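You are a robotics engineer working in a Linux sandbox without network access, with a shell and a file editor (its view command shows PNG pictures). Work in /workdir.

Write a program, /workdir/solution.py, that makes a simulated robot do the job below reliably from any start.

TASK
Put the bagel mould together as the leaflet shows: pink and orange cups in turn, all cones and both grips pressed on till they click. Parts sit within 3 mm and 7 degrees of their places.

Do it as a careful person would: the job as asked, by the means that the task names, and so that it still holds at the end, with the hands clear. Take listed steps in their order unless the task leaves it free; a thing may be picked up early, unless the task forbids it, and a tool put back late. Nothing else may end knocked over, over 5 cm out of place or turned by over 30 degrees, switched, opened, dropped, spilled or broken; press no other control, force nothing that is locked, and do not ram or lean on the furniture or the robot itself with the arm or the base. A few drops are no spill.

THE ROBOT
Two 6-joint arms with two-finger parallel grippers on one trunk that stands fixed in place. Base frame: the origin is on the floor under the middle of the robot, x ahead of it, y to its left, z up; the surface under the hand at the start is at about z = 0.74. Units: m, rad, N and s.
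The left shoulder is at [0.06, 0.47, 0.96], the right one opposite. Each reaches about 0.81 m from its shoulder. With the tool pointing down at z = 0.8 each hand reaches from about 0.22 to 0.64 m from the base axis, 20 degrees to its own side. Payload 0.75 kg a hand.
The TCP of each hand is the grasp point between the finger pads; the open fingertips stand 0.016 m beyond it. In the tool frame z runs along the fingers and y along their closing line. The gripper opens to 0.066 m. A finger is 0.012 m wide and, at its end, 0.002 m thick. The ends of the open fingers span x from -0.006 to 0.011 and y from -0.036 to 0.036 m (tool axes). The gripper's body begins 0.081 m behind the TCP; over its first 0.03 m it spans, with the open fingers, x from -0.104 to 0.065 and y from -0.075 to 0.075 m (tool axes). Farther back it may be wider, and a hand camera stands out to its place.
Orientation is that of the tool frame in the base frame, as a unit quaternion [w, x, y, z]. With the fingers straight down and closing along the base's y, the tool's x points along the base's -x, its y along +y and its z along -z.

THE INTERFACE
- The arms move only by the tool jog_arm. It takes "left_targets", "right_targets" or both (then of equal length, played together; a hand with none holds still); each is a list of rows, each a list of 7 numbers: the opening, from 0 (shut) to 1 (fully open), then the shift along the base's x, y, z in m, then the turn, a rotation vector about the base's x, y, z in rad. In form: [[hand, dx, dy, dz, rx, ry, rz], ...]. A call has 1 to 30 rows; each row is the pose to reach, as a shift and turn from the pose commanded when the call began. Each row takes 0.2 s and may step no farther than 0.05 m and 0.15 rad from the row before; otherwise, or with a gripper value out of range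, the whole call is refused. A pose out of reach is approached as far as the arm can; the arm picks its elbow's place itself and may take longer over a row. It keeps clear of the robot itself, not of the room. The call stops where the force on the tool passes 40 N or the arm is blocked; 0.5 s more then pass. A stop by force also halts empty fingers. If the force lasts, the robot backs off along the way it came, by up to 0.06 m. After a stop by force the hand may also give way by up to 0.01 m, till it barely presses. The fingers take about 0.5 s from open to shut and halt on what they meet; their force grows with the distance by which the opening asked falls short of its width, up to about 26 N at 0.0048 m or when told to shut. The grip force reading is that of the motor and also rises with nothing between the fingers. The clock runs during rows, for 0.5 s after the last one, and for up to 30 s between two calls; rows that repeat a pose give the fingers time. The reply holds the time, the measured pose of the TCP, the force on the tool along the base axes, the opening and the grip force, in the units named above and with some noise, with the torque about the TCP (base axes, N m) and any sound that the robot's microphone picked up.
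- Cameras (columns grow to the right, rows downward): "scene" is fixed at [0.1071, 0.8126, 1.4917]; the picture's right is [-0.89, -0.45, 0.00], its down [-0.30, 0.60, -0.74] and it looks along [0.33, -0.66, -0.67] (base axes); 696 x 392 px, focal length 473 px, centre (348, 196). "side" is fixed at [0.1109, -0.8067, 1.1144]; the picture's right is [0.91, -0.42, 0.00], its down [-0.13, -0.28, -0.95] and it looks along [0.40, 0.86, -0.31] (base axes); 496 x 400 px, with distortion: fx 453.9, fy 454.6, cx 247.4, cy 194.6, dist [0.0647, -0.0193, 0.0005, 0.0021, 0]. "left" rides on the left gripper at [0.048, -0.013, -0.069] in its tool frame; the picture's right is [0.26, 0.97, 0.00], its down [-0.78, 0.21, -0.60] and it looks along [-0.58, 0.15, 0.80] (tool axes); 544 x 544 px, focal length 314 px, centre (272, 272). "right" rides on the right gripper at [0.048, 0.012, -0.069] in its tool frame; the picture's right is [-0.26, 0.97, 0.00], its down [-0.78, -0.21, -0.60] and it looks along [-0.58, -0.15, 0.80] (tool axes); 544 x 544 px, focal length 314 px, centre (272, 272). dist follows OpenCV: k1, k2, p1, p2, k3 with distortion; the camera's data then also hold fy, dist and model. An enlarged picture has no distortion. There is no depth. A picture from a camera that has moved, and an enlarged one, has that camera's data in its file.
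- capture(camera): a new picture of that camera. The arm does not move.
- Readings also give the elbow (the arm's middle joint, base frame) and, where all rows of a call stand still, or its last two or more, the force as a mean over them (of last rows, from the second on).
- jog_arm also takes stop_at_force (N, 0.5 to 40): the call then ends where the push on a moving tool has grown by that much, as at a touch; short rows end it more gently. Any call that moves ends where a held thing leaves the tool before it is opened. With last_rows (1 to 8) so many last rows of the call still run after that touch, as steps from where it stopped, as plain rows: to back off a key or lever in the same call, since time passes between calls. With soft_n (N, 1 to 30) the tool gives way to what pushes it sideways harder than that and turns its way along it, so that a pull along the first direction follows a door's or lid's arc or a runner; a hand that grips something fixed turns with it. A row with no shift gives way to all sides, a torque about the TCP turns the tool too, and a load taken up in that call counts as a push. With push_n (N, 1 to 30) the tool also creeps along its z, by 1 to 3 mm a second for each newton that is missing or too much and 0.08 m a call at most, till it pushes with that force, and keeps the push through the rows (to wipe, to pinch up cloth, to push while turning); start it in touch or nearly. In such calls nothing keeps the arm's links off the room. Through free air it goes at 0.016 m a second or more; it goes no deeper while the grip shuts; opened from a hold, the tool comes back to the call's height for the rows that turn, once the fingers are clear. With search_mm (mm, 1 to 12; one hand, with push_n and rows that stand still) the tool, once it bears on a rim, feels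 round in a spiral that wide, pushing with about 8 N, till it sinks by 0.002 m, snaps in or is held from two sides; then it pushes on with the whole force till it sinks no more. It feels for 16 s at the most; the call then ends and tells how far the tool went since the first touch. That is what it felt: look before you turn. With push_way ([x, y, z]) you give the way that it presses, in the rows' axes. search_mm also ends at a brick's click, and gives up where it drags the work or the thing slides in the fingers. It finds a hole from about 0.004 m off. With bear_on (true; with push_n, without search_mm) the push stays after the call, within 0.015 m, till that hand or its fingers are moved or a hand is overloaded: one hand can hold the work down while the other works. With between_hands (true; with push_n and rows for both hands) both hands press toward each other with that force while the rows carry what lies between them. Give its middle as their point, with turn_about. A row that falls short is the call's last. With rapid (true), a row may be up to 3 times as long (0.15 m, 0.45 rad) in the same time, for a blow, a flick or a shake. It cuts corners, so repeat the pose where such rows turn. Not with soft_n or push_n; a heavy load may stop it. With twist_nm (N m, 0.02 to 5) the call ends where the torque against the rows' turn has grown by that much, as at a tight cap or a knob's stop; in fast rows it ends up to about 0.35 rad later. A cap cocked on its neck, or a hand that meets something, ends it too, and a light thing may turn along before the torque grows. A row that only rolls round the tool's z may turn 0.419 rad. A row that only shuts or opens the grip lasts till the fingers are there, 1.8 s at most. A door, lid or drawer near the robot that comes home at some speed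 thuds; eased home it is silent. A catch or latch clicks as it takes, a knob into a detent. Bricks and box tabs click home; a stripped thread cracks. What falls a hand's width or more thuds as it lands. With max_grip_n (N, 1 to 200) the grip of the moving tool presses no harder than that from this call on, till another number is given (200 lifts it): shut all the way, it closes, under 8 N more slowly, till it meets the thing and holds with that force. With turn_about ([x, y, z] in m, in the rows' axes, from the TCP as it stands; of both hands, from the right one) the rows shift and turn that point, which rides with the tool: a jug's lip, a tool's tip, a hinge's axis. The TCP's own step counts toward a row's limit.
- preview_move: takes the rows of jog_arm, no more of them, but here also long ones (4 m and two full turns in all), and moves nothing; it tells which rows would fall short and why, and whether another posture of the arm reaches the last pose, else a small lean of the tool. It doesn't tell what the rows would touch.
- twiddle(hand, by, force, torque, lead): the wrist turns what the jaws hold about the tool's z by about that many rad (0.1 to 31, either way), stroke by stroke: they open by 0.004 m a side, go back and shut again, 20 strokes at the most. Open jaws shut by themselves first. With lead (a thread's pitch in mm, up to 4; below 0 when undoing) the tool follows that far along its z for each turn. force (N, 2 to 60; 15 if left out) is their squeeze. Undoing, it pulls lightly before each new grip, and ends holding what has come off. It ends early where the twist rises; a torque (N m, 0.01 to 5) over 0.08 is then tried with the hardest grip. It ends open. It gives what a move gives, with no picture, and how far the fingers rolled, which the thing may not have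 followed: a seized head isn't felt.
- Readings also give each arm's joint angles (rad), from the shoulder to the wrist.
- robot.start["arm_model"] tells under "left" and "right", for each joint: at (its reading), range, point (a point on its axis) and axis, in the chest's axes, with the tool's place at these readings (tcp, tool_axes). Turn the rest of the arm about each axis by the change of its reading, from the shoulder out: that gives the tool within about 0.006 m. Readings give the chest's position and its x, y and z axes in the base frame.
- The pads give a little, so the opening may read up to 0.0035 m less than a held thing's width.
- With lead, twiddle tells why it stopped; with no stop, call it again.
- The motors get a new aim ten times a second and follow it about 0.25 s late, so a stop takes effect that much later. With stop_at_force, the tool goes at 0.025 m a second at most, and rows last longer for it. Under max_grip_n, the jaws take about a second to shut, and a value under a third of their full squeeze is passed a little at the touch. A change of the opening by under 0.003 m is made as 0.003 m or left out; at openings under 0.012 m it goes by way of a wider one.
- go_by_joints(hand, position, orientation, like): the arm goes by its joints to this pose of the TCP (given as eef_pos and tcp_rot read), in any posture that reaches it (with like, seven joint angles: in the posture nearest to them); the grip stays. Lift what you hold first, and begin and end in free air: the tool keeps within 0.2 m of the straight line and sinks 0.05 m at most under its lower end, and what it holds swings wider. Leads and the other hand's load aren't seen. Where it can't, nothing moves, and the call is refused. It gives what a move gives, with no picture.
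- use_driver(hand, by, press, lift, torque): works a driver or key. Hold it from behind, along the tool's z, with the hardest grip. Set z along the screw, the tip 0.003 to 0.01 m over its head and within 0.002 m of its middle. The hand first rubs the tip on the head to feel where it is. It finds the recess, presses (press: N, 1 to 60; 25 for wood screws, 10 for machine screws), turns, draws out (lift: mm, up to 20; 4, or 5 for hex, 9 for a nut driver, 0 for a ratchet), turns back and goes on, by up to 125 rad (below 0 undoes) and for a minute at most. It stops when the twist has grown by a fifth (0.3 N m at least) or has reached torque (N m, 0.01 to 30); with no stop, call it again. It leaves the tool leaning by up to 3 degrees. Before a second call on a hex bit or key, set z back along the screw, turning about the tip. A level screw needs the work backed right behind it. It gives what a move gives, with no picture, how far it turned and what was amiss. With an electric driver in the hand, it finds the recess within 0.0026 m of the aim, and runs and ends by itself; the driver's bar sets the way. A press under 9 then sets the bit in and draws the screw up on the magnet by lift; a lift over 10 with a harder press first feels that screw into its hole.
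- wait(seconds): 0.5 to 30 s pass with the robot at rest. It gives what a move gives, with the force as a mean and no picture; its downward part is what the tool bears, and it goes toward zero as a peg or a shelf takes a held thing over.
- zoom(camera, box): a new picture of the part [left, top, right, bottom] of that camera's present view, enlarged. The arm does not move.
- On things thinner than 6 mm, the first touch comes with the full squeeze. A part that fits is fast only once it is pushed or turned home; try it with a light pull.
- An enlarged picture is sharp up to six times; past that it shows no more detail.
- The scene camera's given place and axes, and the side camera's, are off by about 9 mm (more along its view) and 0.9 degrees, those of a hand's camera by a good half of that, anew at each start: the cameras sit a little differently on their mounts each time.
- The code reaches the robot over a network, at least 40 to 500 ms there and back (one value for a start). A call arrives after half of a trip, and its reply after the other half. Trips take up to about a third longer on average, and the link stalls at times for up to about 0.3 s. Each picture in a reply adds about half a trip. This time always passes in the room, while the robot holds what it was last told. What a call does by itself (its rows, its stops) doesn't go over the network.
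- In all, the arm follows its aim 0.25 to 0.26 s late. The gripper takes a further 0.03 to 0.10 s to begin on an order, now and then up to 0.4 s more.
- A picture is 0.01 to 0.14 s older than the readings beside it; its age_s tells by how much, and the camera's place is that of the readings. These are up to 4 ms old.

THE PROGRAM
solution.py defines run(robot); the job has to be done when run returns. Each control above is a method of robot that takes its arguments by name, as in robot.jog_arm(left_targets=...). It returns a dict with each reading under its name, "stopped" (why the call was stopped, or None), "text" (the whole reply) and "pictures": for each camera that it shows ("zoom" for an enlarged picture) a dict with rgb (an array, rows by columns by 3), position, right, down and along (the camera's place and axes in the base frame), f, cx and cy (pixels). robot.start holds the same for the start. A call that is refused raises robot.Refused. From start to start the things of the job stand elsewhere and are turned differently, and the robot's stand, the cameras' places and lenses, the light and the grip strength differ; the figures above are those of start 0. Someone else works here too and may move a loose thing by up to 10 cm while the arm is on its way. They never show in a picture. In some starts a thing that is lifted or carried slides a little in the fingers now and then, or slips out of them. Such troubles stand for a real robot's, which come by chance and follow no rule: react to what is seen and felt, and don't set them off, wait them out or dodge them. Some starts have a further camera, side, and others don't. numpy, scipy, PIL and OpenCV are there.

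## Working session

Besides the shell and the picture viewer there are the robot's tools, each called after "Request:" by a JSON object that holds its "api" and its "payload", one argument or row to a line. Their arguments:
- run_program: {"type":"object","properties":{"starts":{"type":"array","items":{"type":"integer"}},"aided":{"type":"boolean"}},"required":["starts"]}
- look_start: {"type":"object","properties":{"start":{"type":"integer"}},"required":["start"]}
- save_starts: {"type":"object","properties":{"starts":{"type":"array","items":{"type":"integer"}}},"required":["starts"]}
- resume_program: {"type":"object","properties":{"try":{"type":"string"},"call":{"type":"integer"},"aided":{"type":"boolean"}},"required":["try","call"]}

Start 0 reads:
time_s: 0.0
left_eef_pos: [0.2598, 0.1292, 1.0877]
left_tcp_rot: [-0.002, 0.0, 1.0, 0.005]
left_force: [-0.3, -0.2, -0.1]
left_wrist_torque: [0.0, -0.03, -0.02]
left_finger_gap: 0.0659
left_grasp_force: 0.0
left_joint angles: [1.04, 0.136, 0.0, 1.306, -0.002, 1.71, 1.04]
left_elbow: [0.1099, 0.3839, 1.2489]
right_eef_pos: [0.3417, -0.0937, 1.0244]
right_tcp_rot: [-0.004, 0.0, 1.0, -0.005]
right_force: [0.1, -0.8, -0.4]
right_wrist_torque: [-0.02, 0.01, 0.02]
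right_finger_gap: 0.0659
right_grasp_force: 0.1
right_joint angles: [0.929, 0.403, 0.0, 1.129, 0.0, 1.621, 0.927]
right_elbow: [0.163, -0.3318, 1.213]
chest position: [-0.0002, -0.0001, 0.9599]
chest axes: [[1.0, 0.0, 0.0], [0.0, 1.0, 0.0], [0.0, 0.0, 1.0]]
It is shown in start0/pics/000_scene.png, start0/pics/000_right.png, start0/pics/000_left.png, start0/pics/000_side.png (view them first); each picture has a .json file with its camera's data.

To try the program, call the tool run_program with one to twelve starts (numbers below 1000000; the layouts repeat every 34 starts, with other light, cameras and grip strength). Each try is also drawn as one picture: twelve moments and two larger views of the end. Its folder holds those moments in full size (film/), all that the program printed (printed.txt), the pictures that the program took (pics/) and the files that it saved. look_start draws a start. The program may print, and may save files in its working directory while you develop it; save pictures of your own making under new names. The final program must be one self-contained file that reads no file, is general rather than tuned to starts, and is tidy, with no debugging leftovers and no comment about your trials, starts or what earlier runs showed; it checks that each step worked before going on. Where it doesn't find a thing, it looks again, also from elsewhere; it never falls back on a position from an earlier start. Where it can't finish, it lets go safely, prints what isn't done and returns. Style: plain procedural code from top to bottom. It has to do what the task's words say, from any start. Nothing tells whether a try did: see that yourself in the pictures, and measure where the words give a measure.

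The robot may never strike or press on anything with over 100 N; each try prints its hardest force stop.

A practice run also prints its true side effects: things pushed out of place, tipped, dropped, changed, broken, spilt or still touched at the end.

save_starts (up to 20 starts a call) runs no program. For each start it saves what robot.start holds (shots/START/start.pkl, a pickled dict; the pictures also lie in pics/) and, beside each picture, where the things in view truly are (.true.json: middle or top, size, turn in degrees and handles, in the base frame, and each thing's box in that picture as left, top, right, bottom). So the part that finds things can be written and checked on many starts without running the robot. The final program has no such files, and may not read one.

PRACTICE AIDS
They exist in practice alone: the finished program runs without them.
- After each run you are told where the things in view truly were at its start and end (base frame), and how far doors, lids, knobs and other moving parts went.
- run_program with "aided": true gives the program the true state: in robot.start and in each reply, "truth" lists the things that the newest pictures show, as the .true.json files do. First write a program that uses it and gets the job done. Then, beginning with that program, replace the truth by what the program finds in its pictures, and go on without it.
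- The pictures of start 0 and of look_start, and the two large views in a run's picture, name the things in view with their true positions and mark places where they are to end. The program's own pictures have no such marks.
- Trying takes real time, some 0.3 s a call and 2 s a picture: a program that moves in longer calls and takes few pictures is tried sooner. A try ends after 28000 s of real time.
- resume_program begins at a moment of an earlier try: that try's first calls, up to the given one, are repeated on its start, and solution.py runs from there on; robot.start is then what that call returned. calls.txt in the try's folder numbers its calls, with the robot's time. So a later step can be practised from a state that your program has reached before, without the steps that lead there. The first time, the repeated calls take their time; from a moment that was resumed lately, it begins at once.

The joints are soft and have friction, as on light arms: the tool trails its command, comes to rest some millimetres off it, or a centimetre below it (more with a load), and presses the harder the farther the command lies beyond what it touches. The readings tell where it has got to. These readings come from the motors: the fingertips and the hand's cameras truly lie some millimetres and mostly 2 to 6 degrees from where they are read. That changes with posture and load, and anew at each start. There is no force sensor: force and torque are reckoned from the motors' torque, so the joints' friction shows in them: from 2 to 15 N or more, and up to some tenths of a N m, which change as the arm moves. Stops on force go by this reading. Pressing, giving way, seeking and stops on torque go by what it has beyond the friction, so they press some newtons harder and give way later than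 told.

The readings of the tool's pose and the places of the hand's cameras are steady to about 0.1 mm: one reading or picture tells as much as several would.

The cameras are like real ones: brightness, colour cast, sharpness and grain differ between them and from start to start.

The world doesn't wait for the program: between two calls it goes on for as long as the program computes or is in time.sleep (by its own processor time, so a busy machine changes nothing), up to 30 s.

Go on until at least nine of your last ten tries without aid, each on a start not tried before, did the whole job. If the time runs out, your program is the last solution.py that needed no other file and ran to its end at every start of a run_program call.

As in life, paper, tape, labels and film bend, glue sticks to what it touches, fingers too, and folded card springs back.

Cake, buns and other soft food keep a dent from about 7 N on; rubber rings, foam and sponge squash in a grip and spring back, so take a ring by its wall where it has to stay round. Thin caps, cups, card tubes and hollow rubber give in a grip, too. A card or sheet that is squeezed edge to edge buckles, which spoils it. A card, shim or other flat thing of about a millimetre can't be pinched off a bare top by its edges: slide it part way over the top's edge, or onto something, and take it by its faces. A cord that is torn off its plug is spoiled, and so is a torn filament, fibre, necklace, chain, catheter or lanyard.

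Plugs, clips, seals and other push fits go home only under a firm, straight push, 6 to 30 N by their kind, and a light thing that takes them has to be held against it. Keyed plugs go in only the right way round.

```bash
cd /workdir; ls -laR . | head -60; cat start0/pics/*.json; nproc; free -g; python3 -c "import numpy, scipy, cv2, PIL; print(numpy.__version__, scipy.__version__, cv2.__version__, PIL.__version__)"
```

```text
.:
total 16
drwxr-xr-x  4 agent agent 4096 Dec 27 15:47 .
drwxr-xr-x 22 root  root  4096 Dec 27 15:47 ..
drwxr-xr-x  2 agent agent 4096 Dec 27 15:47 pics
drwxr-xr-x  3 agent agent 4096 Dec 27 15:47 start0

./pics:
total 8
drwxr-xr-x 2 agent agent 4096 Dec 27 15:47 .
drwxr-xr-x 4 agent agent 4096 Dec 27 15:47 ..

./start0:
total 12
drwxr-xr-x 3 agent agent 4096 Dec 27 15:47 .
drwxr-xr-x 4 agent agent 4096 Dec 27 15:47 ..
drwxr-xr-x 2 agent agent 4096 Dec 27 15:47 pics

./start0/pics:
total 1484
drwxr-xr-x 2 agent agent   4096 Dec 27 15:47 .
drwxr-xr-x 3 agent agent   4096 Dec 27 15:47 ..
-rw-r--r-- 1 agent agent    196 Jan  1  1970 000_left.json
-rw-r--r-- 1 agent agent 440562 Jan  1  1970 000_left.png
-rw-r--r-- 1 agent agent    199 Jan  1  1970 000_right.json
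-rw-r--r-- 1 agent agent 344684 Jan  1  1970 000_right.png
-rw-r--r-- 1 agent agent    199 Jan  1  1970 000_scene.json
-rw-r--r-- 1 agent agent 390079 Jan  1  1970 000_scene.png
-rw-r--r-- 1 agent agent    276 Jan  1  1970 000_side.json
-rw-r--r-- 1 agent agent 308419 Jan  1  1970 000_side.png
{"position": [0.2125, 0.1157, 1.1581], "right": [-0.2548, 0.967, 0.0113], "down": [0.7779, 0.198, 0.5963], "along": [0.5744, 0.1608, -0.8027], "f": 313.9, "cx": 272.0, "cy": 272.0, "age_s": 0.036}{"position": [0.2947, -0.0797, 1.0946], "right": [0.2566, 0.9665, -0.01], "down": [0.7791, -0.2008, 0.5939], "along": [0.5719, -0.1602, -0.8045], "f": 313.9, "cx": 272.0, "cy": 272.0, "age_s": 0.025}{"position": [0.1071, 0.8126, 1.4917], "right": [-0.8921, -0.4519, 0.0], "down": [-0.3048, 0.6018, -0.7382], "along": [0.3335, -0.6585, -0.6746], "f": 472.6, "cx": 348.0, "cy": 196.0, "age_s": 0.052}{"position": [0.1109, -0.8067, 1.1144], "right": [0.9057, -0.424, 0.0], "down": [-0.1331, -0.2842, -0.9495], "along": [0.4026, 0.8599, -0.3138], "f": 453.9, "cx": 247.4, "cy": 194.6, "fy": 454.6, "dist": [0.0647, -0.0193, 0.0005, 0.0021, 0], "model": "radial", "age_s": 0.043}2
               total        used        free      shared  buff/cache   available
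Mem:               3           0           3           0           0           3
Swap:              0           0           0
2.3.5 1.16.1 4.12.0 12.3.0
```

View /workdir/start0/pics/000_scene.png

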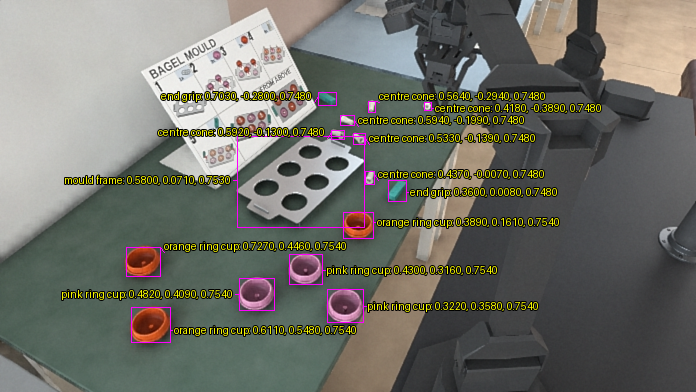

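View /workdir/start0/pics/000_right.png

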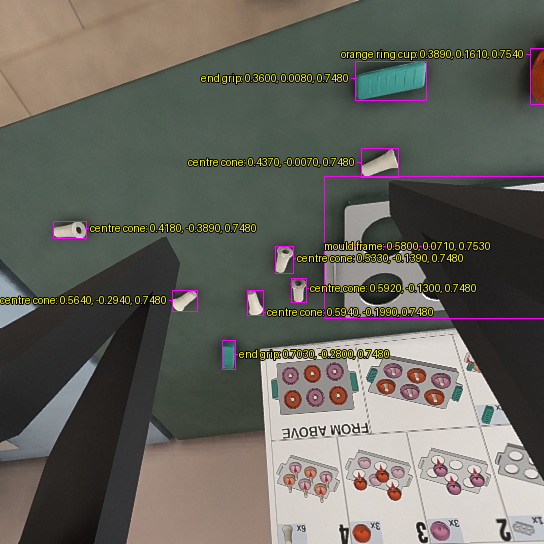

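View /workdir/start0/pics/000_left.png

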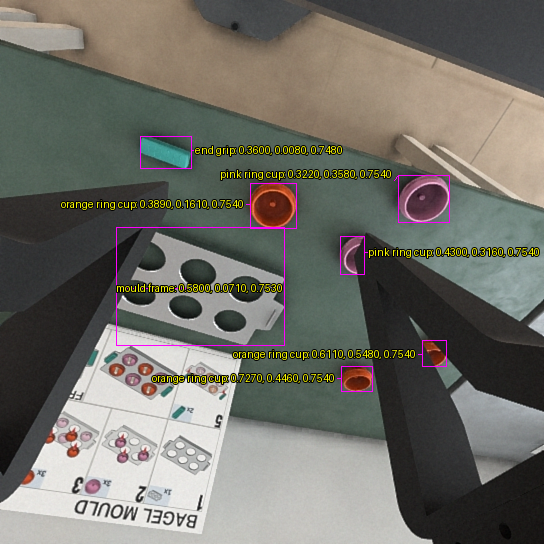

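View /workdir/start0/pics/000_side.png

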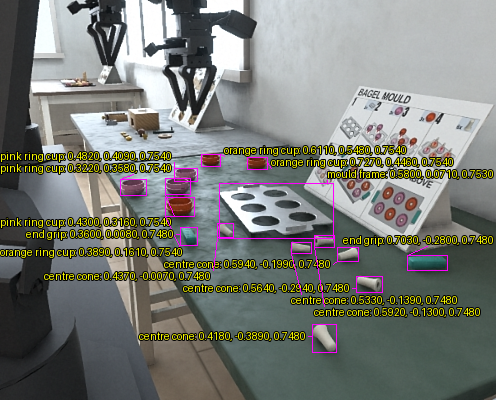

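Request:
{"api": "save_starts", "payload": {
  "starts": [0,1,2,3,4,5,6,7,8,9,10,11,12,13,14,15,16,17,18,19]
}}

```text
shots/0: start.pkl, pics/000_scene.true.json, pics/000_right.true.json, pics/000_left.true.json, pics/000_side.true.json
shots/1: start.pkl, pics/000_scene.true.json, pics/000_right.true.json, pics/000_left.true.json, pics/000_side.true.json
shots/2: start.pkl, pics/000_scene.true.json, pics/000_right.true.json, pics/000_left.true.json, pics/000_side.true.json
shots/3: start.pkl, pics/000_scene.true.json, pics/000_right.true.json, pics/000_left.true.json, pics/000_side.true.json
shots/4: start.pkl, pics/000_scene.true.json, pics/000_right.true.json, pics/000_left.true.json, pics/000_side.true.json
shots/5: start.pkl, pics/000_scene.true.json, pics/000_right.true.json, pics/000_left.true.json, pics/000_side.true.json
shots/6: start.pkl, pics/000_scene.true.json, pics/000_right.true.json, pics/000_left.true.json, pics/000_side.true.json
shots/7: start.pkl, pics/000_scene.true.json, pics/000_right.true.json, pics/000_left.true.json, pics/000_side.true.json
shots/8: start.pkl, pics/000_scene.true.json, pics/000_right.true.json, pics/000_left.true.json, pics/000_side.true.json
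shots/9: start.pkl, pics/000_scene.true.json, pics/000_right.true.json, pics/000_left.true.json, pics/000_side.true.json
shots/10: start.pkl, pics/000_scene.true.json, pics/000_right.true.json, pics/000_left.true.json, pics/000_side.true.json
shots/11: start.pkl, pics/000_scene.true.json, pics/000_right.true.json, pics/000_left.true.json, pics/000_side.true.json
shots/12: start.pkl, pics/000_scene.true.json, pics/000_right.true.json, pics/000_left.true.json, pics/000_side.true.json
shots/13: start.pkl, pics/000_scene.true.json, pics/000_right.true.json, pics/000_left.true.json, pics/000_side.true.json
shots/14: start.pkl, pics/000_scene.true.json, pics/000_right.true.json, pics/000_left.true.json, pics/000_side.true.json
shots/15: start.pkl, pics/000_scene.true.json, pics/000_right.true.json, pics/000_left.true.json, pics/000_side.true.json
shots/16: start.pkl, pics/000_scene.true.json, pics/000_right.true.json, pics/000_left.true.json, pics/000_side.true.json
shots/17: start.pkl, pics/000_scene.true.json, pics/000_right.true.json, pics/000_left.true.json, pics/000_side.true.json
shots/18: start.pkl, pics/000_scene.true.json, pics/000_right.true.json, pics/000_left.true.json, pics/000_side.true.json
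shots/19: start.pkl, pics/000_scene.true.json, pics/000_right.true.json, pics/000_left.true.json, pics/000_side.true.json
```

Request:
{"api": "save_starts", "payload": {
  "starts": [20,21,22,23,24,25,26,27,28,29,30,31,32,33]
}}

```text
shots/20: start.pkl, pics/000_scene.true.json, pics/000_right.true.json, pics/000_left.true.json, pics/000_side.true.json
shots/21: start.pkl, pics/000_scene.true.json, pics/000_right.true.json, pics/000_left.true.json, pics/000_side.true.json
shots/22: start.pkl, pics/000_scene.true.json, pics/000_right.true.json, pics/000_left.true.json, pics/000_side.true.json
shots/23: start.pkl, pics/000_scene.true.json, pics/000_right.true.json, pics/000_left.true.json, pics/000_side.true.json
shots/24: start.pkl, pics/000_scene.true.json, pics/000_right.true.json, pics/000_left.true.json, pics/000_side.true.json
shots/25: start.pkl, pics/000_scene.true.json, pics/000_right.true.json, pics/000_left.true.json, pics/000_side.true.json
shots/26: start.pkl, pics/000_scene.true.json, pics/000_right.true.json, pics/000_left.true.json, pics/000_side.true.json
shots/27: start.pkl, pics/000_scene.true.json, pics/000_right.true.json, pics/000_left.true.json, pics/000_side.true.json
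shots/28: start.pkl, pics/000_scene.true.json, pics/000_right.true.json, pics/000_left.true.json, pics/000_side.true.json
shots/29: start.pkl, pics/000_scene.true.json, pics/000_right.true.json, pics/000_left.true.json, pics/000_side.true.json
shots/30: start.pkl, pics/000_scene.true.json, pics/000_right.true.json, pics/000_left.true.json, pics/000_side.true.json
shots/31: start.pkl, pics/000_scene.true.json, pics/000_right.true.json, pics/000_left.true.json, pics/000_side.true.json
shots/32: start.pkl, pics/000_scene.true.json, pics/000_right.true.json, pics/000_left.true.json, pics/000_side.true.json
shots/33: start.pkl, pics/000_scene.true.json, pics/000_right.true.json, pics/000_left.true.json, pics/000_side.true.json
```

```bash
cd /workdir; ls -R shots/0; cat shots/0/pics/000_scene.true.json; echo; python3 -c "
import pickle, numpy as np
s=pickle.load(open('shots/0/start.pkl','rb'))
for k,v in s.items():
    if k=='pictures':
        for c,p in v.items():
            print(c,{a:(b.shape if a=='rgb' else b) for a,b in p.items()})
    else: print(k,repr(v))
"
```

```text
shots/0:
pics
start.pkl

shots/0/pics:
000_left.json
000_left.png
000_left.true.json
000_right.json
000_right.png
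000_right.true.json
000_scene.json
000_scene.png
000_scene.true.json
000_side.json
000_side.png
000_side.true.json
{"time_s": 0.0, "things": [{"name": "mould frame", "centre": [0.58, 0.071, 0.753], "size": [0.32, 0.184, 0.026], "yaw": -98.0, "tilt": 0, "foot_top_z": [0.74, 0.766], "box": [237, 136, 364, 227]}, {"name": "pink ring cup", "centre": [0.322, 0.358, 0.754], "size": [0.063, 0.063, 0.029], "yaw": -102.0, "tilt": 0, "foot_top_z": [0.74, 0.769], "box": [327, 289, 363, 322]}, {"name": "orange ring cup", "centre": [0.727, 0.446, 0.754], "size": [0.063, 0.063, 0.029], "yaw": 180.0, "tilt": 0, "foot_top_z": [0.74, 0.769], "box": [126, 247, 160, 276]}, {"name": "pink ring cup", "centre": [0.482, 0.409, 0.754], "size": [0.063, 0.063, 0.029], "yaw": 108.0, "tilt": 0, "foot_top_z": [0.74, 0.769], "box": [239, 278, 274, 310]}, {"name": "orange ring cup", "centre": [0.611, 0.548, 0.754], "size": [0.063, 0.063, 0.029], "yaw": -124.0, "tilt": 0, "foot_top_z": [0.74, 0.769], "box": [131, 307, 170, 342]}, {"name": "pink ring cup", "centre": [0.43, 0.316, 0.754], "size": [0.063, 0.063, 0.029], "yaw": 93.0, "tilt": 0, "foot_top_z": [0.74, 0.769], "box": [289, 254, 322, 284]}, {"name": "orange ring cup", "centre": [0.389, 0.161, 0.754], "size": [0.063, 0.063, 0.029], "yaw": -56.0, "tilt": 0, "foot_top_z": [0.74, 0.769], "box": [343, 212, 373, 238]}, {"name": "centre cone", "centre": [0.594, -0.199, 0.748], "size": [0.021, 0.022, 0.035], "yaw": 176.0, "tilt": 96, "foot_top_z": [0.736, 0.761], "box": [340, 115, 354, 125]}, {"name": "centre cone", "centre": [0.437, -0.007, 0.748], "size": [0.021, 0.022, 0.035], "yaw": -77.0, "tilt": 96, "foot_top_z": [0.736, 0.761], "box": [365, 171, 374, 184]}, {"name": "centre cone", "centre": [0.418, -0.389, 0.748], "size": [0.021, 0.022, 0.035],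 "yaw": -95.0, "tilt": 96, "foot_top_z": [0.736, 0.761], "box": [424, 102, 431, 110]}, {"name": "centre cone", "centre": [0.564, -0.294, 0.748], "size": [0.021, 0.022, 0.035], "yaw": 112.0, "tilt": 96, "foot_top_z": [0.736, 0.761], "box": [368, 101, 375, 112]}, {"name": "centre cone", "centre": [0.533, -0.139, 0.748], "size": [0.021, 0.022, 0.035], "yaw": -27.0, "tilt": 96, "foot_top_z": [0.736, 0.761], "box": [353, 133, 365, 144]}, {"name": "centre cone", "centre": [0.592, -0.13, 0.748], "size": [0.021, 0.022, 0.035], "yaw": -12.0, "tilt": 96, "foot_top_z": [0.736, 0.761], "box": [331, 130, 344, 139]}, {"name": "end grip", "centre": [0.36, 0.008, 0.748], "size": [0.02, 0.06, 0.016], "yaw": -5.0, "tilt": 0, "foot_top_z": [0.74, 0.756], "box": [388, 180, 406, 201]}, {"name": "end grip", "centre": [0.703, -0.28, 0.748], "size": [0.02, 0.06, 0.016], "yaw": 70.0, "tilt": 0, "foot_top_z": [0.74, 0.756], "box": [318, 92, 336, 105]}]}
stopped None
text 'time_s: 0.0\nleft_eef_pos: [0.2598, 0.1292, 1.0877]\nleft_tcp_rot: [-0.002, 0.0, 1.0, 0.005]\nleft_force: [-0.3, -0.2, -0.1]\nleft_wrist_torque: [0.0, -0.03, -0.02]\nleft_finger_gap: 0.0659\nleft_grasp_force: 0.0\nleft_joint angles: [1.04, 0.136, 0.0, 1.306, -0.002, 1.71, 1.04]\nleft_elbow: [0.1099, 0.3839, 1.2489]\nright_eef_pos: [0.3417, -0.0937, 1.0244]\nright_tcp_rot: [-0.004, 0.0, 1.0, -0.005]\nright_force: [0.1, -0.8, -0.4]\nright_wrist_torque: [-0.02, 0.01, 0.02]\nright_finger_gap: 0.0659\nright_grasp_force: 0.1\nright_joint angles: [0.929, 0.403, 0.0, 1.129, 0.0, 1.621, 0.927]\nright_elbow: [0.163, -0.3318, 1.213]\nchest position: [-0.0002, -0.0001, 0.9599]\nchest axes: [[1.0, 0.0, 0.0], [0.0, 1.0, 0.0], [0.0, 0.0, 1.0]]'
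time_s 0.0
left_eef_pos [0.2598, 0.1292, 1.0877]
left_tcp_rot [-0.002, 0.0, 1.0, 0.005]
left_force [-0.3, -0.2, -0.1]
left_wrist_torque [0.0, -0.03, -0.02]
left_finger_gap 0.0659
left_grasp_force 0.0
left_joint angles [1.04, 0.136, 0.0, 1.306, -0.002, 1.71, 1.04]
left_elbow [0.1099, 0.3839, 1.2489]
right_eef_pos [0.3417, -0.0937, 1.0244]
right_tcp_rot [-0.004, 0.0, 1.0, -0.005]
right_force [0.1, -0.8, -0.4]
right_wrist_torque [-0.02, 0.01, 0.02]
right_finger_gap 0.0659
right_grasp_force 0.1
right_joint angles [0.929, 0.403, 0.0, 1.129, 0.0, 1.621, 0.927]
right_elbow [0.163, -0.3318, 1.213]
chest position [-0.0002, -0.0001, 0.9599]
chest axes [[1.0, 0.0, 0.0], [0.0, 1.0, 0.0], [0.0, 0.0, 1.0]]
scene {'position': array([0.1071, 0.8126, 1.4917]), 'right': array([-0.8921, -0.4519,  0.    ]), 'down': array([-0.3048,  0.6018, -0.7382]), 'along': array([ 0.3335, -0.6585, -0.6746]), 'f': 472.6, 'cx': 348.0, 'cy': 196.0, 'age_s': 0.052, 'rgb': (392, 696, 3)}
right {'position': array([ 0.2947, -0.0797,  1.0946]), 'right': array([ 0.2566,  0.9665, -0.01  ]), 'down': array([ 0.7791, -0.2008,  0.5939]), 'along': array([ 0.5719, -0.1602, -0.8045]), 'f': 313.9, 'cx': 272.0, 'cy': 272.0, 'age_s': 0.025, 'rgb': (544, 544, 3)}
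left {'position': array([0.2125, 0.1157, 1.1581]), 'right': array([-0.2548,  0.967 ,  0.0113]), 'down': array([0.7779, 0.198 , 0.5963]), 'along': array([ 0.5744,  0.1608, -0.8027]), 'f': 313.9, 'cx': 272.0, 'cy': 272.0, 'age_s': 0.036, 'rgb': (544, 544, 3)}
side {'position': array([ 0.1109, -0.8067,  1.1144]), 'right': array([ 0.9057, -0.424 ,  0.    ]), 'down': array([-0.1331, -0.2842, -0.9495]), 'along': array([ 0.4026,  0.8599, -0.3138]), 'f': 453.9, 'cx': 247.4, 'cy': 194.6, 'fy': 454.6, 'dist': array([ 0.0647, -0.0193,  0.0005,  0.0021,  0.    ]), 'model': 'radial', 'age_s': 0.043, 'rgb': (400, 496, 3)}
arm_model {'left': {'at': [1.04074, 0.13666, 0.0, 1.30551, -0.00087, 1.71042, 1.03969], 'range': [[-3.05433, 3.05433], [-1.81514, 1.22173], [0.0, 0.0], [0.03491, 3.10669], [-3.05433, 3.05433], [-1.8326, 2.19911], [-3.05433, 3.05433]], 'point': [[0.06, 0.47, -0.048], [0.06, 0.47, 0.0], [0.06, 0.47, 0.0], [0.1105, 0.3838, 0.2891], [0.2108, 0.2127, 0.3147], [0.2609, 0.1271, 0.3276], [0.2604, 0.1282, 0.2228]], 'axis': [[0.0, 0.0, -1.0], [0.8628, 0.5056, 0.0], [0.0, 0.0, 0.0], [0.8628, 0.5056, 0.0], [-0.5014, 0.8557, -0.1283], [0.8627, 0.5057, 0.0009], [0.0048, -0.01, 0.9999]], 'slides': [False, False, False, False, False, False, False], 'tcp': [0.26, 0.1291, 0.1278], 'tool_axes': [[-1.0, 0.0002, 0.004], [0.0002, 1.0, 0.01], [-0.004, 0.01, -0.9999]]}, 'right': {'at': [0.92817, 0.40335, 0.0, 1.12888, 0.00017, 1.62159, 0.92677], 'range': [[-3.05433, 3.05433], [-1.81514, 1.22173], [0.0, 0.0], [0.03491, 3.10669], [-3.05433, 3.05433], [-1.8326, 2.19911], [-3.05433, 3.05433]], 'point': [[0.06, -0.47, -0.0481], [0.06, -0.47, 0.0], [0.06, -0.47, 0.0], [0.1634, -0.3319, 0.2526], [0.2832, -0.1719, 0.2603], [0.343, -0.0919, 0.2642], [0.3423, -0.0929, 0.1594]], 'axis': [[0.0, 0.0, 1.0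], [-0.8005, 0.5993, 0.0], [0.0, 0.0, 0.0], [-0.8005, 0.5993, 0.0], [0.5989, 0.7999, 0.0387], [-0.8005, 0.5993, 0.0002], [-0.0074, -0.0096, -0.9999]], 'slides': [False, False, False, False, False, False, False], 'tcp': [0.3416, -0.0938, 0.0644], 'tool_axes': [[-1.0, -0.0006, 0.0066], [-0.0007, 1.0, -0.0096], [-0.0066, -0.0096, -0.9999]]}}
```

```bash
cd /workdir; mkdir -p v; python3 -c "
import pickle, numpy as np, cv2
ims=[]
for i in range(34):
    s=pickle.load(open(f'shots/{i}/start.pkl','rb'))
    im=s['scene']['rgb'][:,:,::-1].copy()
    print(i, [(c,s[c]['rgb'].shape[:2], s[c]['f']) for c in ('scene','left','right','side') if c in s], s['scene']['position'], s['left_eef_pos'], s['right_eef_pos'], s['chest position'])
    im=cv2.resize(im,(660,372))
    cv2.putText(im,str(i),(5,25),0,0.9,(0,0,255),2)
    ims.append(im)
ims+= [np.zeros_like(ims[0])]*2
for k in range(3):
    cv2.imwrite(f'v/scenes{k}.jpg',np.vstack([np.hstack(ims[k*12+r*3:k*12+r*3+3]) for r in range(4)]))
"
```

```text
Traceback (most recent call last):
  File "<string>", line 6, in <module>
    im=s['scene']['rgb'][:,:,::-1].copy()
       ~^^^^^^^^^
KeyError: 'scene'
```

```bash
cd /workdir; mkdir -p v; python3 -c "
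import pickle, numpy as np, cv2
ims=[]
for i in range(34):
    s=pickle.load(open(f'shots/{i}/start.pkl','rb'))
    p=s['pictures']
    im=p['scene']['rgb'][:,:,::-1].copy()
    print(i, [(c,p[c]['rgb'].shape[:2], p[c]['f']) for c in ('scene','left','right','side') if c in p], p['scene']['position'], s['left_eef_pos'], s['right_eef_pos'], s['chest position'])
    im=cv2.resize(im,(660,372))
    cv2.putText(im,str(i),(5,25),0,0.9,(0,0,255),2)
    ims.append(im)
ims+= [np.zeros_like(ims[0])]*2
for k in range(3):
    cv2.imwrite(f'v/scenes{k}.jpg',np.vstack([np.hstack(ims[k*12+r*3:k*12+r*3+3]) for r in range(4)]))
"
```

```text
0 [('scene', (392, 696), 472.6), ('left', (544, 544), 313.9), ('right', (544, 544), 313.9), ('side', (400, 496), 453.9)] [0.1071 0.8126 1.4917] [0.2598, 0.1292, 1.0877] [0.3417, -0.0937, 1.0244] [-0.0002, -0.0001, 0.9599]
1 [('scene', (392, 696), 418.7), ('left', (544, 544), 313.9), ('right', (544, 544), 313.9), ('side', (400, 496), 500.5)] [ 0.1286 -0.7225  1.4796] [0.3219, 0.1471, 1.0291] [0.3254, -0.14, 1.0211] [0.0001, -0.0, 0.9599]
2 [('scene', (392, 696), 498.5), ('left', (544, 544), 313.9), ('right', (544, 544), 313.9), ('side', (400, 496), 542.8)] [0.1071 0.5743 1.6723] [0.4006, 0.2813, 0.9938] [0.2854, -0.0522, 1.0876] [0.0001, -0.0001, 0.9602]
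3 [('scene', (392, 696), 396.6), ('left', (544, 544), 313.9), ('right', (544, 544), 313.9), ('side', (400, 496), 542.8)] [ 0.8045 -0.3499  1.5709] [0.4308, 0.3586, 1.0659] [0.3523, -0.0306, 0.9581] [0.0001, 0.0001, 0.9602]
4 [('scene', (392, 696), 384.1), ('left', (544, 544), 313.9), ('right', (544, 544), 313.9), ('side', (400, 496), 542.8)] [ 0.3031 -0.7268  1.4892] [0.3652, 0.2031, 1.0065] [0.3395, -0.0994, 1.0156] [-0.0001, -0.0, 0.9601]
5 [('scene', (392, 696), 532.4), ('left', (544, 544), 313.9), ('right', (544, 544), 313.9), ('side', (400, 496), 542.8)] [0.0048 0.8007 1.8882] [0.3261, 0.1391, 1.0014] [0.3077, -0.1751, 1.0627] [0.0002, -0.0001, 0.9599]
6 [('scene', (392, 696), 510.4), ('left', (544, 544), 313.9), ('right', (544, 544), 313.9), ('side', (400, 496), 542.8)] [ 0.0942 -0.8316  1.4225] [0.2734, 0.0965, 1.0704] [0.314, -0.1632, 1.0623] [0.0002, 0.0001, 0.9599]
7 [('scene', (392, 696), 364.1), ('left', (544, 544), 313.9), ('right', (544, 544), 313.9), ('side', (400, 496), 462.7)] [ 0.786  -0.5728  1.5247] [0.4536, 0.323, 1.0181] [0.2786, -0.0803, 1.0577] [0.0001, -0.0, 0.9601]
8 [('scene', (392, 696), 408.6), ('left', (544, 544), 313.9), ('right', (544, 544), 313.9), ('side', (400, 496), 529.8)] [ 0.1143 -0.7203  1.3935] [0.365, 0.2054, 1.0493] [0.2731, -0.0974, 1.0589] [-0.0002, -0.0001, 0.9602]
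9 [('scene', (392, 696), 526.3), ('left', (544, 544), 313.9), ('right', (544, 544), 313.9), ('side', (400, 496), 542.8)] [1.6000e-03 6.1600e-01 1.9725e+00] [0.2608, 0.1272, 1.0801] [0.3394, -0.1009, 1.028] [-0.0002, -0.0, 0.96]
10 [('scene', (392, 696), 332.2), ('left', (544, 544), 313.9), ('right', (544, 544), 313.9), ('side', (400, 496), 493.9)] [ 0.7887 -0.6375  1.6441] [0.3135, 0.1664, 1.0789] [0.337, -0.1088, 1.0382] [0.0001, 0.0002, 0.9599]
11 [('scene', (392, 696), 424.3), ('left', (544, 544), 313.9), ('right', (544, 544), 313.9), ('side', (400, 496), 483.1)] [0.244  0.8083 1.4303] [0.3299, 0.1298, 1.0483] [0.2727, -0.0987, 1.0778] [-0.0003, 0.0001, 0.96]
12 [('scene', (392, 696), 442.1), ('left', (544, 544), 313.9), ('right', (544, 544), 313.9), ('side', (400, 496), 542.8)] [0.3499 0.8894 1.3867] [0.3623, 0.2087, 1.0416] [0.2817, -0.0694, 1.0408] [-0.0001, 0.0001, 0.9599]
13 [('scene', (392, 696), 538.5), ('left', (544, 544), 313.9), ('right', (544, 544), 313.9), ('side', (400, 496), 469.8)] [-0.422   1.239   1.9246] [0.2718, 0.1011, 1.0605] [0.3257, -0.1385, 1.0582] [0.0, -0.0001, 0.96]
14 [('scene', (392, 696), 538.5), ('left', (544, 544), 313.9), ('right', (544, 544), 313.9), ('side', (400, 496), 503.9)] [0.0236 0.9708 1.7942] [0.3667, 0.2684, 1.039] [0.3533, -0.0197, 0.9917] [0.0001, -0.0001, 0.96]
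15 [('scene', (392, 696), 538.5), ('left', (544, 544), 313.9), ('right', (544, 544), 313.9), ('side', (400, 496), 486.6)] [-0.1543 -0.8051  1.6896] [0.3744, 0.2548, 1.0819] [0.3493, -0.0566, 0.9859] [-0.0001, 0.0, 0.9599]
16 [('scene', (392, 696), 466.6), ('left', (544, 544), 313.9), ('right', (544, 544), 313.9), ('side', (400, 496), 530.0)] [ 0.0175 -0.4502  1.6419] [0.3638, 0.2066, 1.0339] [0.3347, -0.1168, 1.0478] [-0.0001, 0.0001, 0.96]
17 [('scene', (392, 696), 442.3), ('left', (544, 544), 313.9), ('right', (544, 544), 313.9), ('side', (400, 496), 439.9)] [ 0.2815 -0.8043  1.441 ] [0.4023, 0.1134, 0.9581] [0.2623, -0.1236, 1.081] [0.0001, -0.0001, 0.9598]
18 [('scene', (392, 696), 463.8), ('left', (544, 544), 313.9), ('right', (544, 544), 313.9), ('side', (400, 496), 542.8)] [-0.0021 -0.6777  1.9807] [0.3768, 0.1819, 1.0167] [0.3276, -0.1348, 1.0286] [0.0, -0.0003, 0.9599]
19 [('scene', (392, 696), 538.5), ('left', (544, 544), 313.9), ('right', (544, 544), 313.9), ('side', (400, 496), 424.1)] [-0.0048 -1.0272  1.6158] [0.3448, 0.0785, 0.9946] [0.3754, -0.184, 0.9973] [-0.0, -0.0001, 0.96]
20 [('scene', (392, 696), 532.5), ('left', (544, 544), 313.9), ('right', (544, 544), 313.9), ('side', (400, 496), 428.4)] [ 0.6486 -0.955   1.8082] [0.3412, 0.0955, 1.0243] [0.3835, -0.2229, 1.0194] [-0.0, -0.0001, 0.9599]
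21 [('scene', (392, 696), 538.5), ('left', (544, 544), 313.9), ('right', (544, 544), 313.9), ('side', (400, 496), 493.6)] [-0.0967 -0.512   2.0097] [0.3508, 0.228, 1.0408] [0.2726, -0.0992, 1.0645] [0.0002, 0.0, 0.9601]
22 [('scene', (392, 696), 430.7), ('left', (544, 544), 313.9), ('right', (544, 544), 313.9), ('side', (400, 496), 542.8)] [0.2732 0.7276 1.501 ] [0.2754, 0.0921, 1.0627] [0.2694, -0.1075, 1.0764] [0.0, -0.0002, 0.9599]
23 [('scene', (392, 696), 366.3), ('left', (544, 544), 313.9), ('right', (544, 544), 313.9), ('side', (400, 496), 542.8)] [ 0.7383 -0.4817  1.6206] [0.3602, 0.2895, 1.0235] [0.3512, -0.0457, 1.0003] [-0.0001, -0.0001, 0.96]
24 [('scene', (392, 696), 402.8), ('left', (544, 544), 313.9), ('right', (544, 544), 313.9), ('side', (400, 496), 443.8)] [0.6807 0.5287 1.6681] [0.2755, 0.0906, 1.0755] [0.3238, -0.1428, 1.06] [0.0, -0.0002, 0.9599]
25 [('scene', (392, 696), 336.6), ('left', (544, 544), 313.9), ('right', (544, 544), 313.9), ('side', (400, 496), 542.8)] [ 0.339  -0.7909  1.5489] [0.2804, 0.0755, 1.0745] [0.3642, -0.2054, 0.9868] [0.0001, -0.0001, 0.9599]
26 [('scene', (392, 696), 421.8), ('left', (544, 544), 313.9), ('right', (544, 544), 313.9), ('side', (400, 496), 455.6)] [0.3543 0.6836 1.4377] [0.2839, 0.0609, 1.0736] [0.3463, -0.2341, 1.0756] [-0.0, 0.0002, 0.9598]
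27 [('scene', (392, 696), 450.7), ('left', (544, 544), 313.9), ('right', (544, 544), 313.9), ('side', (400, 496), 438.9)] [ 0.0144 -0.765   1.3765] [0.3421, 0.0922, 1.0003] [0.26, -0.1277, 1.0782] [0.0, 0.0, 0.9599]
28 [('scene', (392, 696), 538.5), ('left', (544, 544), 313.9), ('right', (544, 544), 313.9), ('side', (400, 496), 542.8)] [-0.391  -0.9155  2.0959] [0.3574, 0.2172, 1.0179] [0.2828, -0.064, 1.0881] [0.0, 0.0002, 0.9599]
29 [('scene', (392, 696), 393.6), ('left', (544, 544), 313.9), ('right', (544, 544), 313.9), ('side', (400, 496), 473.6)] [ 0.7577 -0.5677  1.4803] [0.3926, 0.2521, 1.0602] [0.3377, -0.1067, 1.0184] [-0.0001, -0.0002, 0.9599]
30 [('scene', (392, 696), 405.7), ('left', (544, 544), 313.9), ('right', (544, 544), 313.9), ('side', (400, 496), 474.9)] [0.7569 0.5108 1.6377] [0.2649, 0.1191, 1.0884] [0.3427, -0.0891, 1.0242] [-0.0001, 0.0001, 0.9599]
31 [('scene', (392, 696), 538.5), ('left', (544, 544), 313.9), ('right', (544, 544), 313.9), ('side', (400, 496), 511.3)] [0.1585 1.1366 1.5858] [0.3277, 0.1353, 1.0543] [0.2669, -0.1136, 1.0716] [-0.0001, -0.0001, 0.9599]
32 [('scene', (392, 696), 361.7), ('left', (544, 544), 313.9), ('right', (544, 544), 313.9), ('side', (400, 496), 542.8)] [0.6982 0.5819 1.7099] [0.3346, 0.1158, 0.9821] [0.373, -0.1888, 0.9827] [0.0001, 0.0002, 0.96]
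33 [('scene', (392, 696), 500.0), ('left', (544, 544), 313.9), ('right', (544, 544), 313.9), ('side', (400, 496), 484.6)] [0.7423 0.6003 1.4889] [0.3343, 0.117, 1.0102] [0.3295, -0.13, 1.0265] [-0.0, 0.0, 0.96]
```

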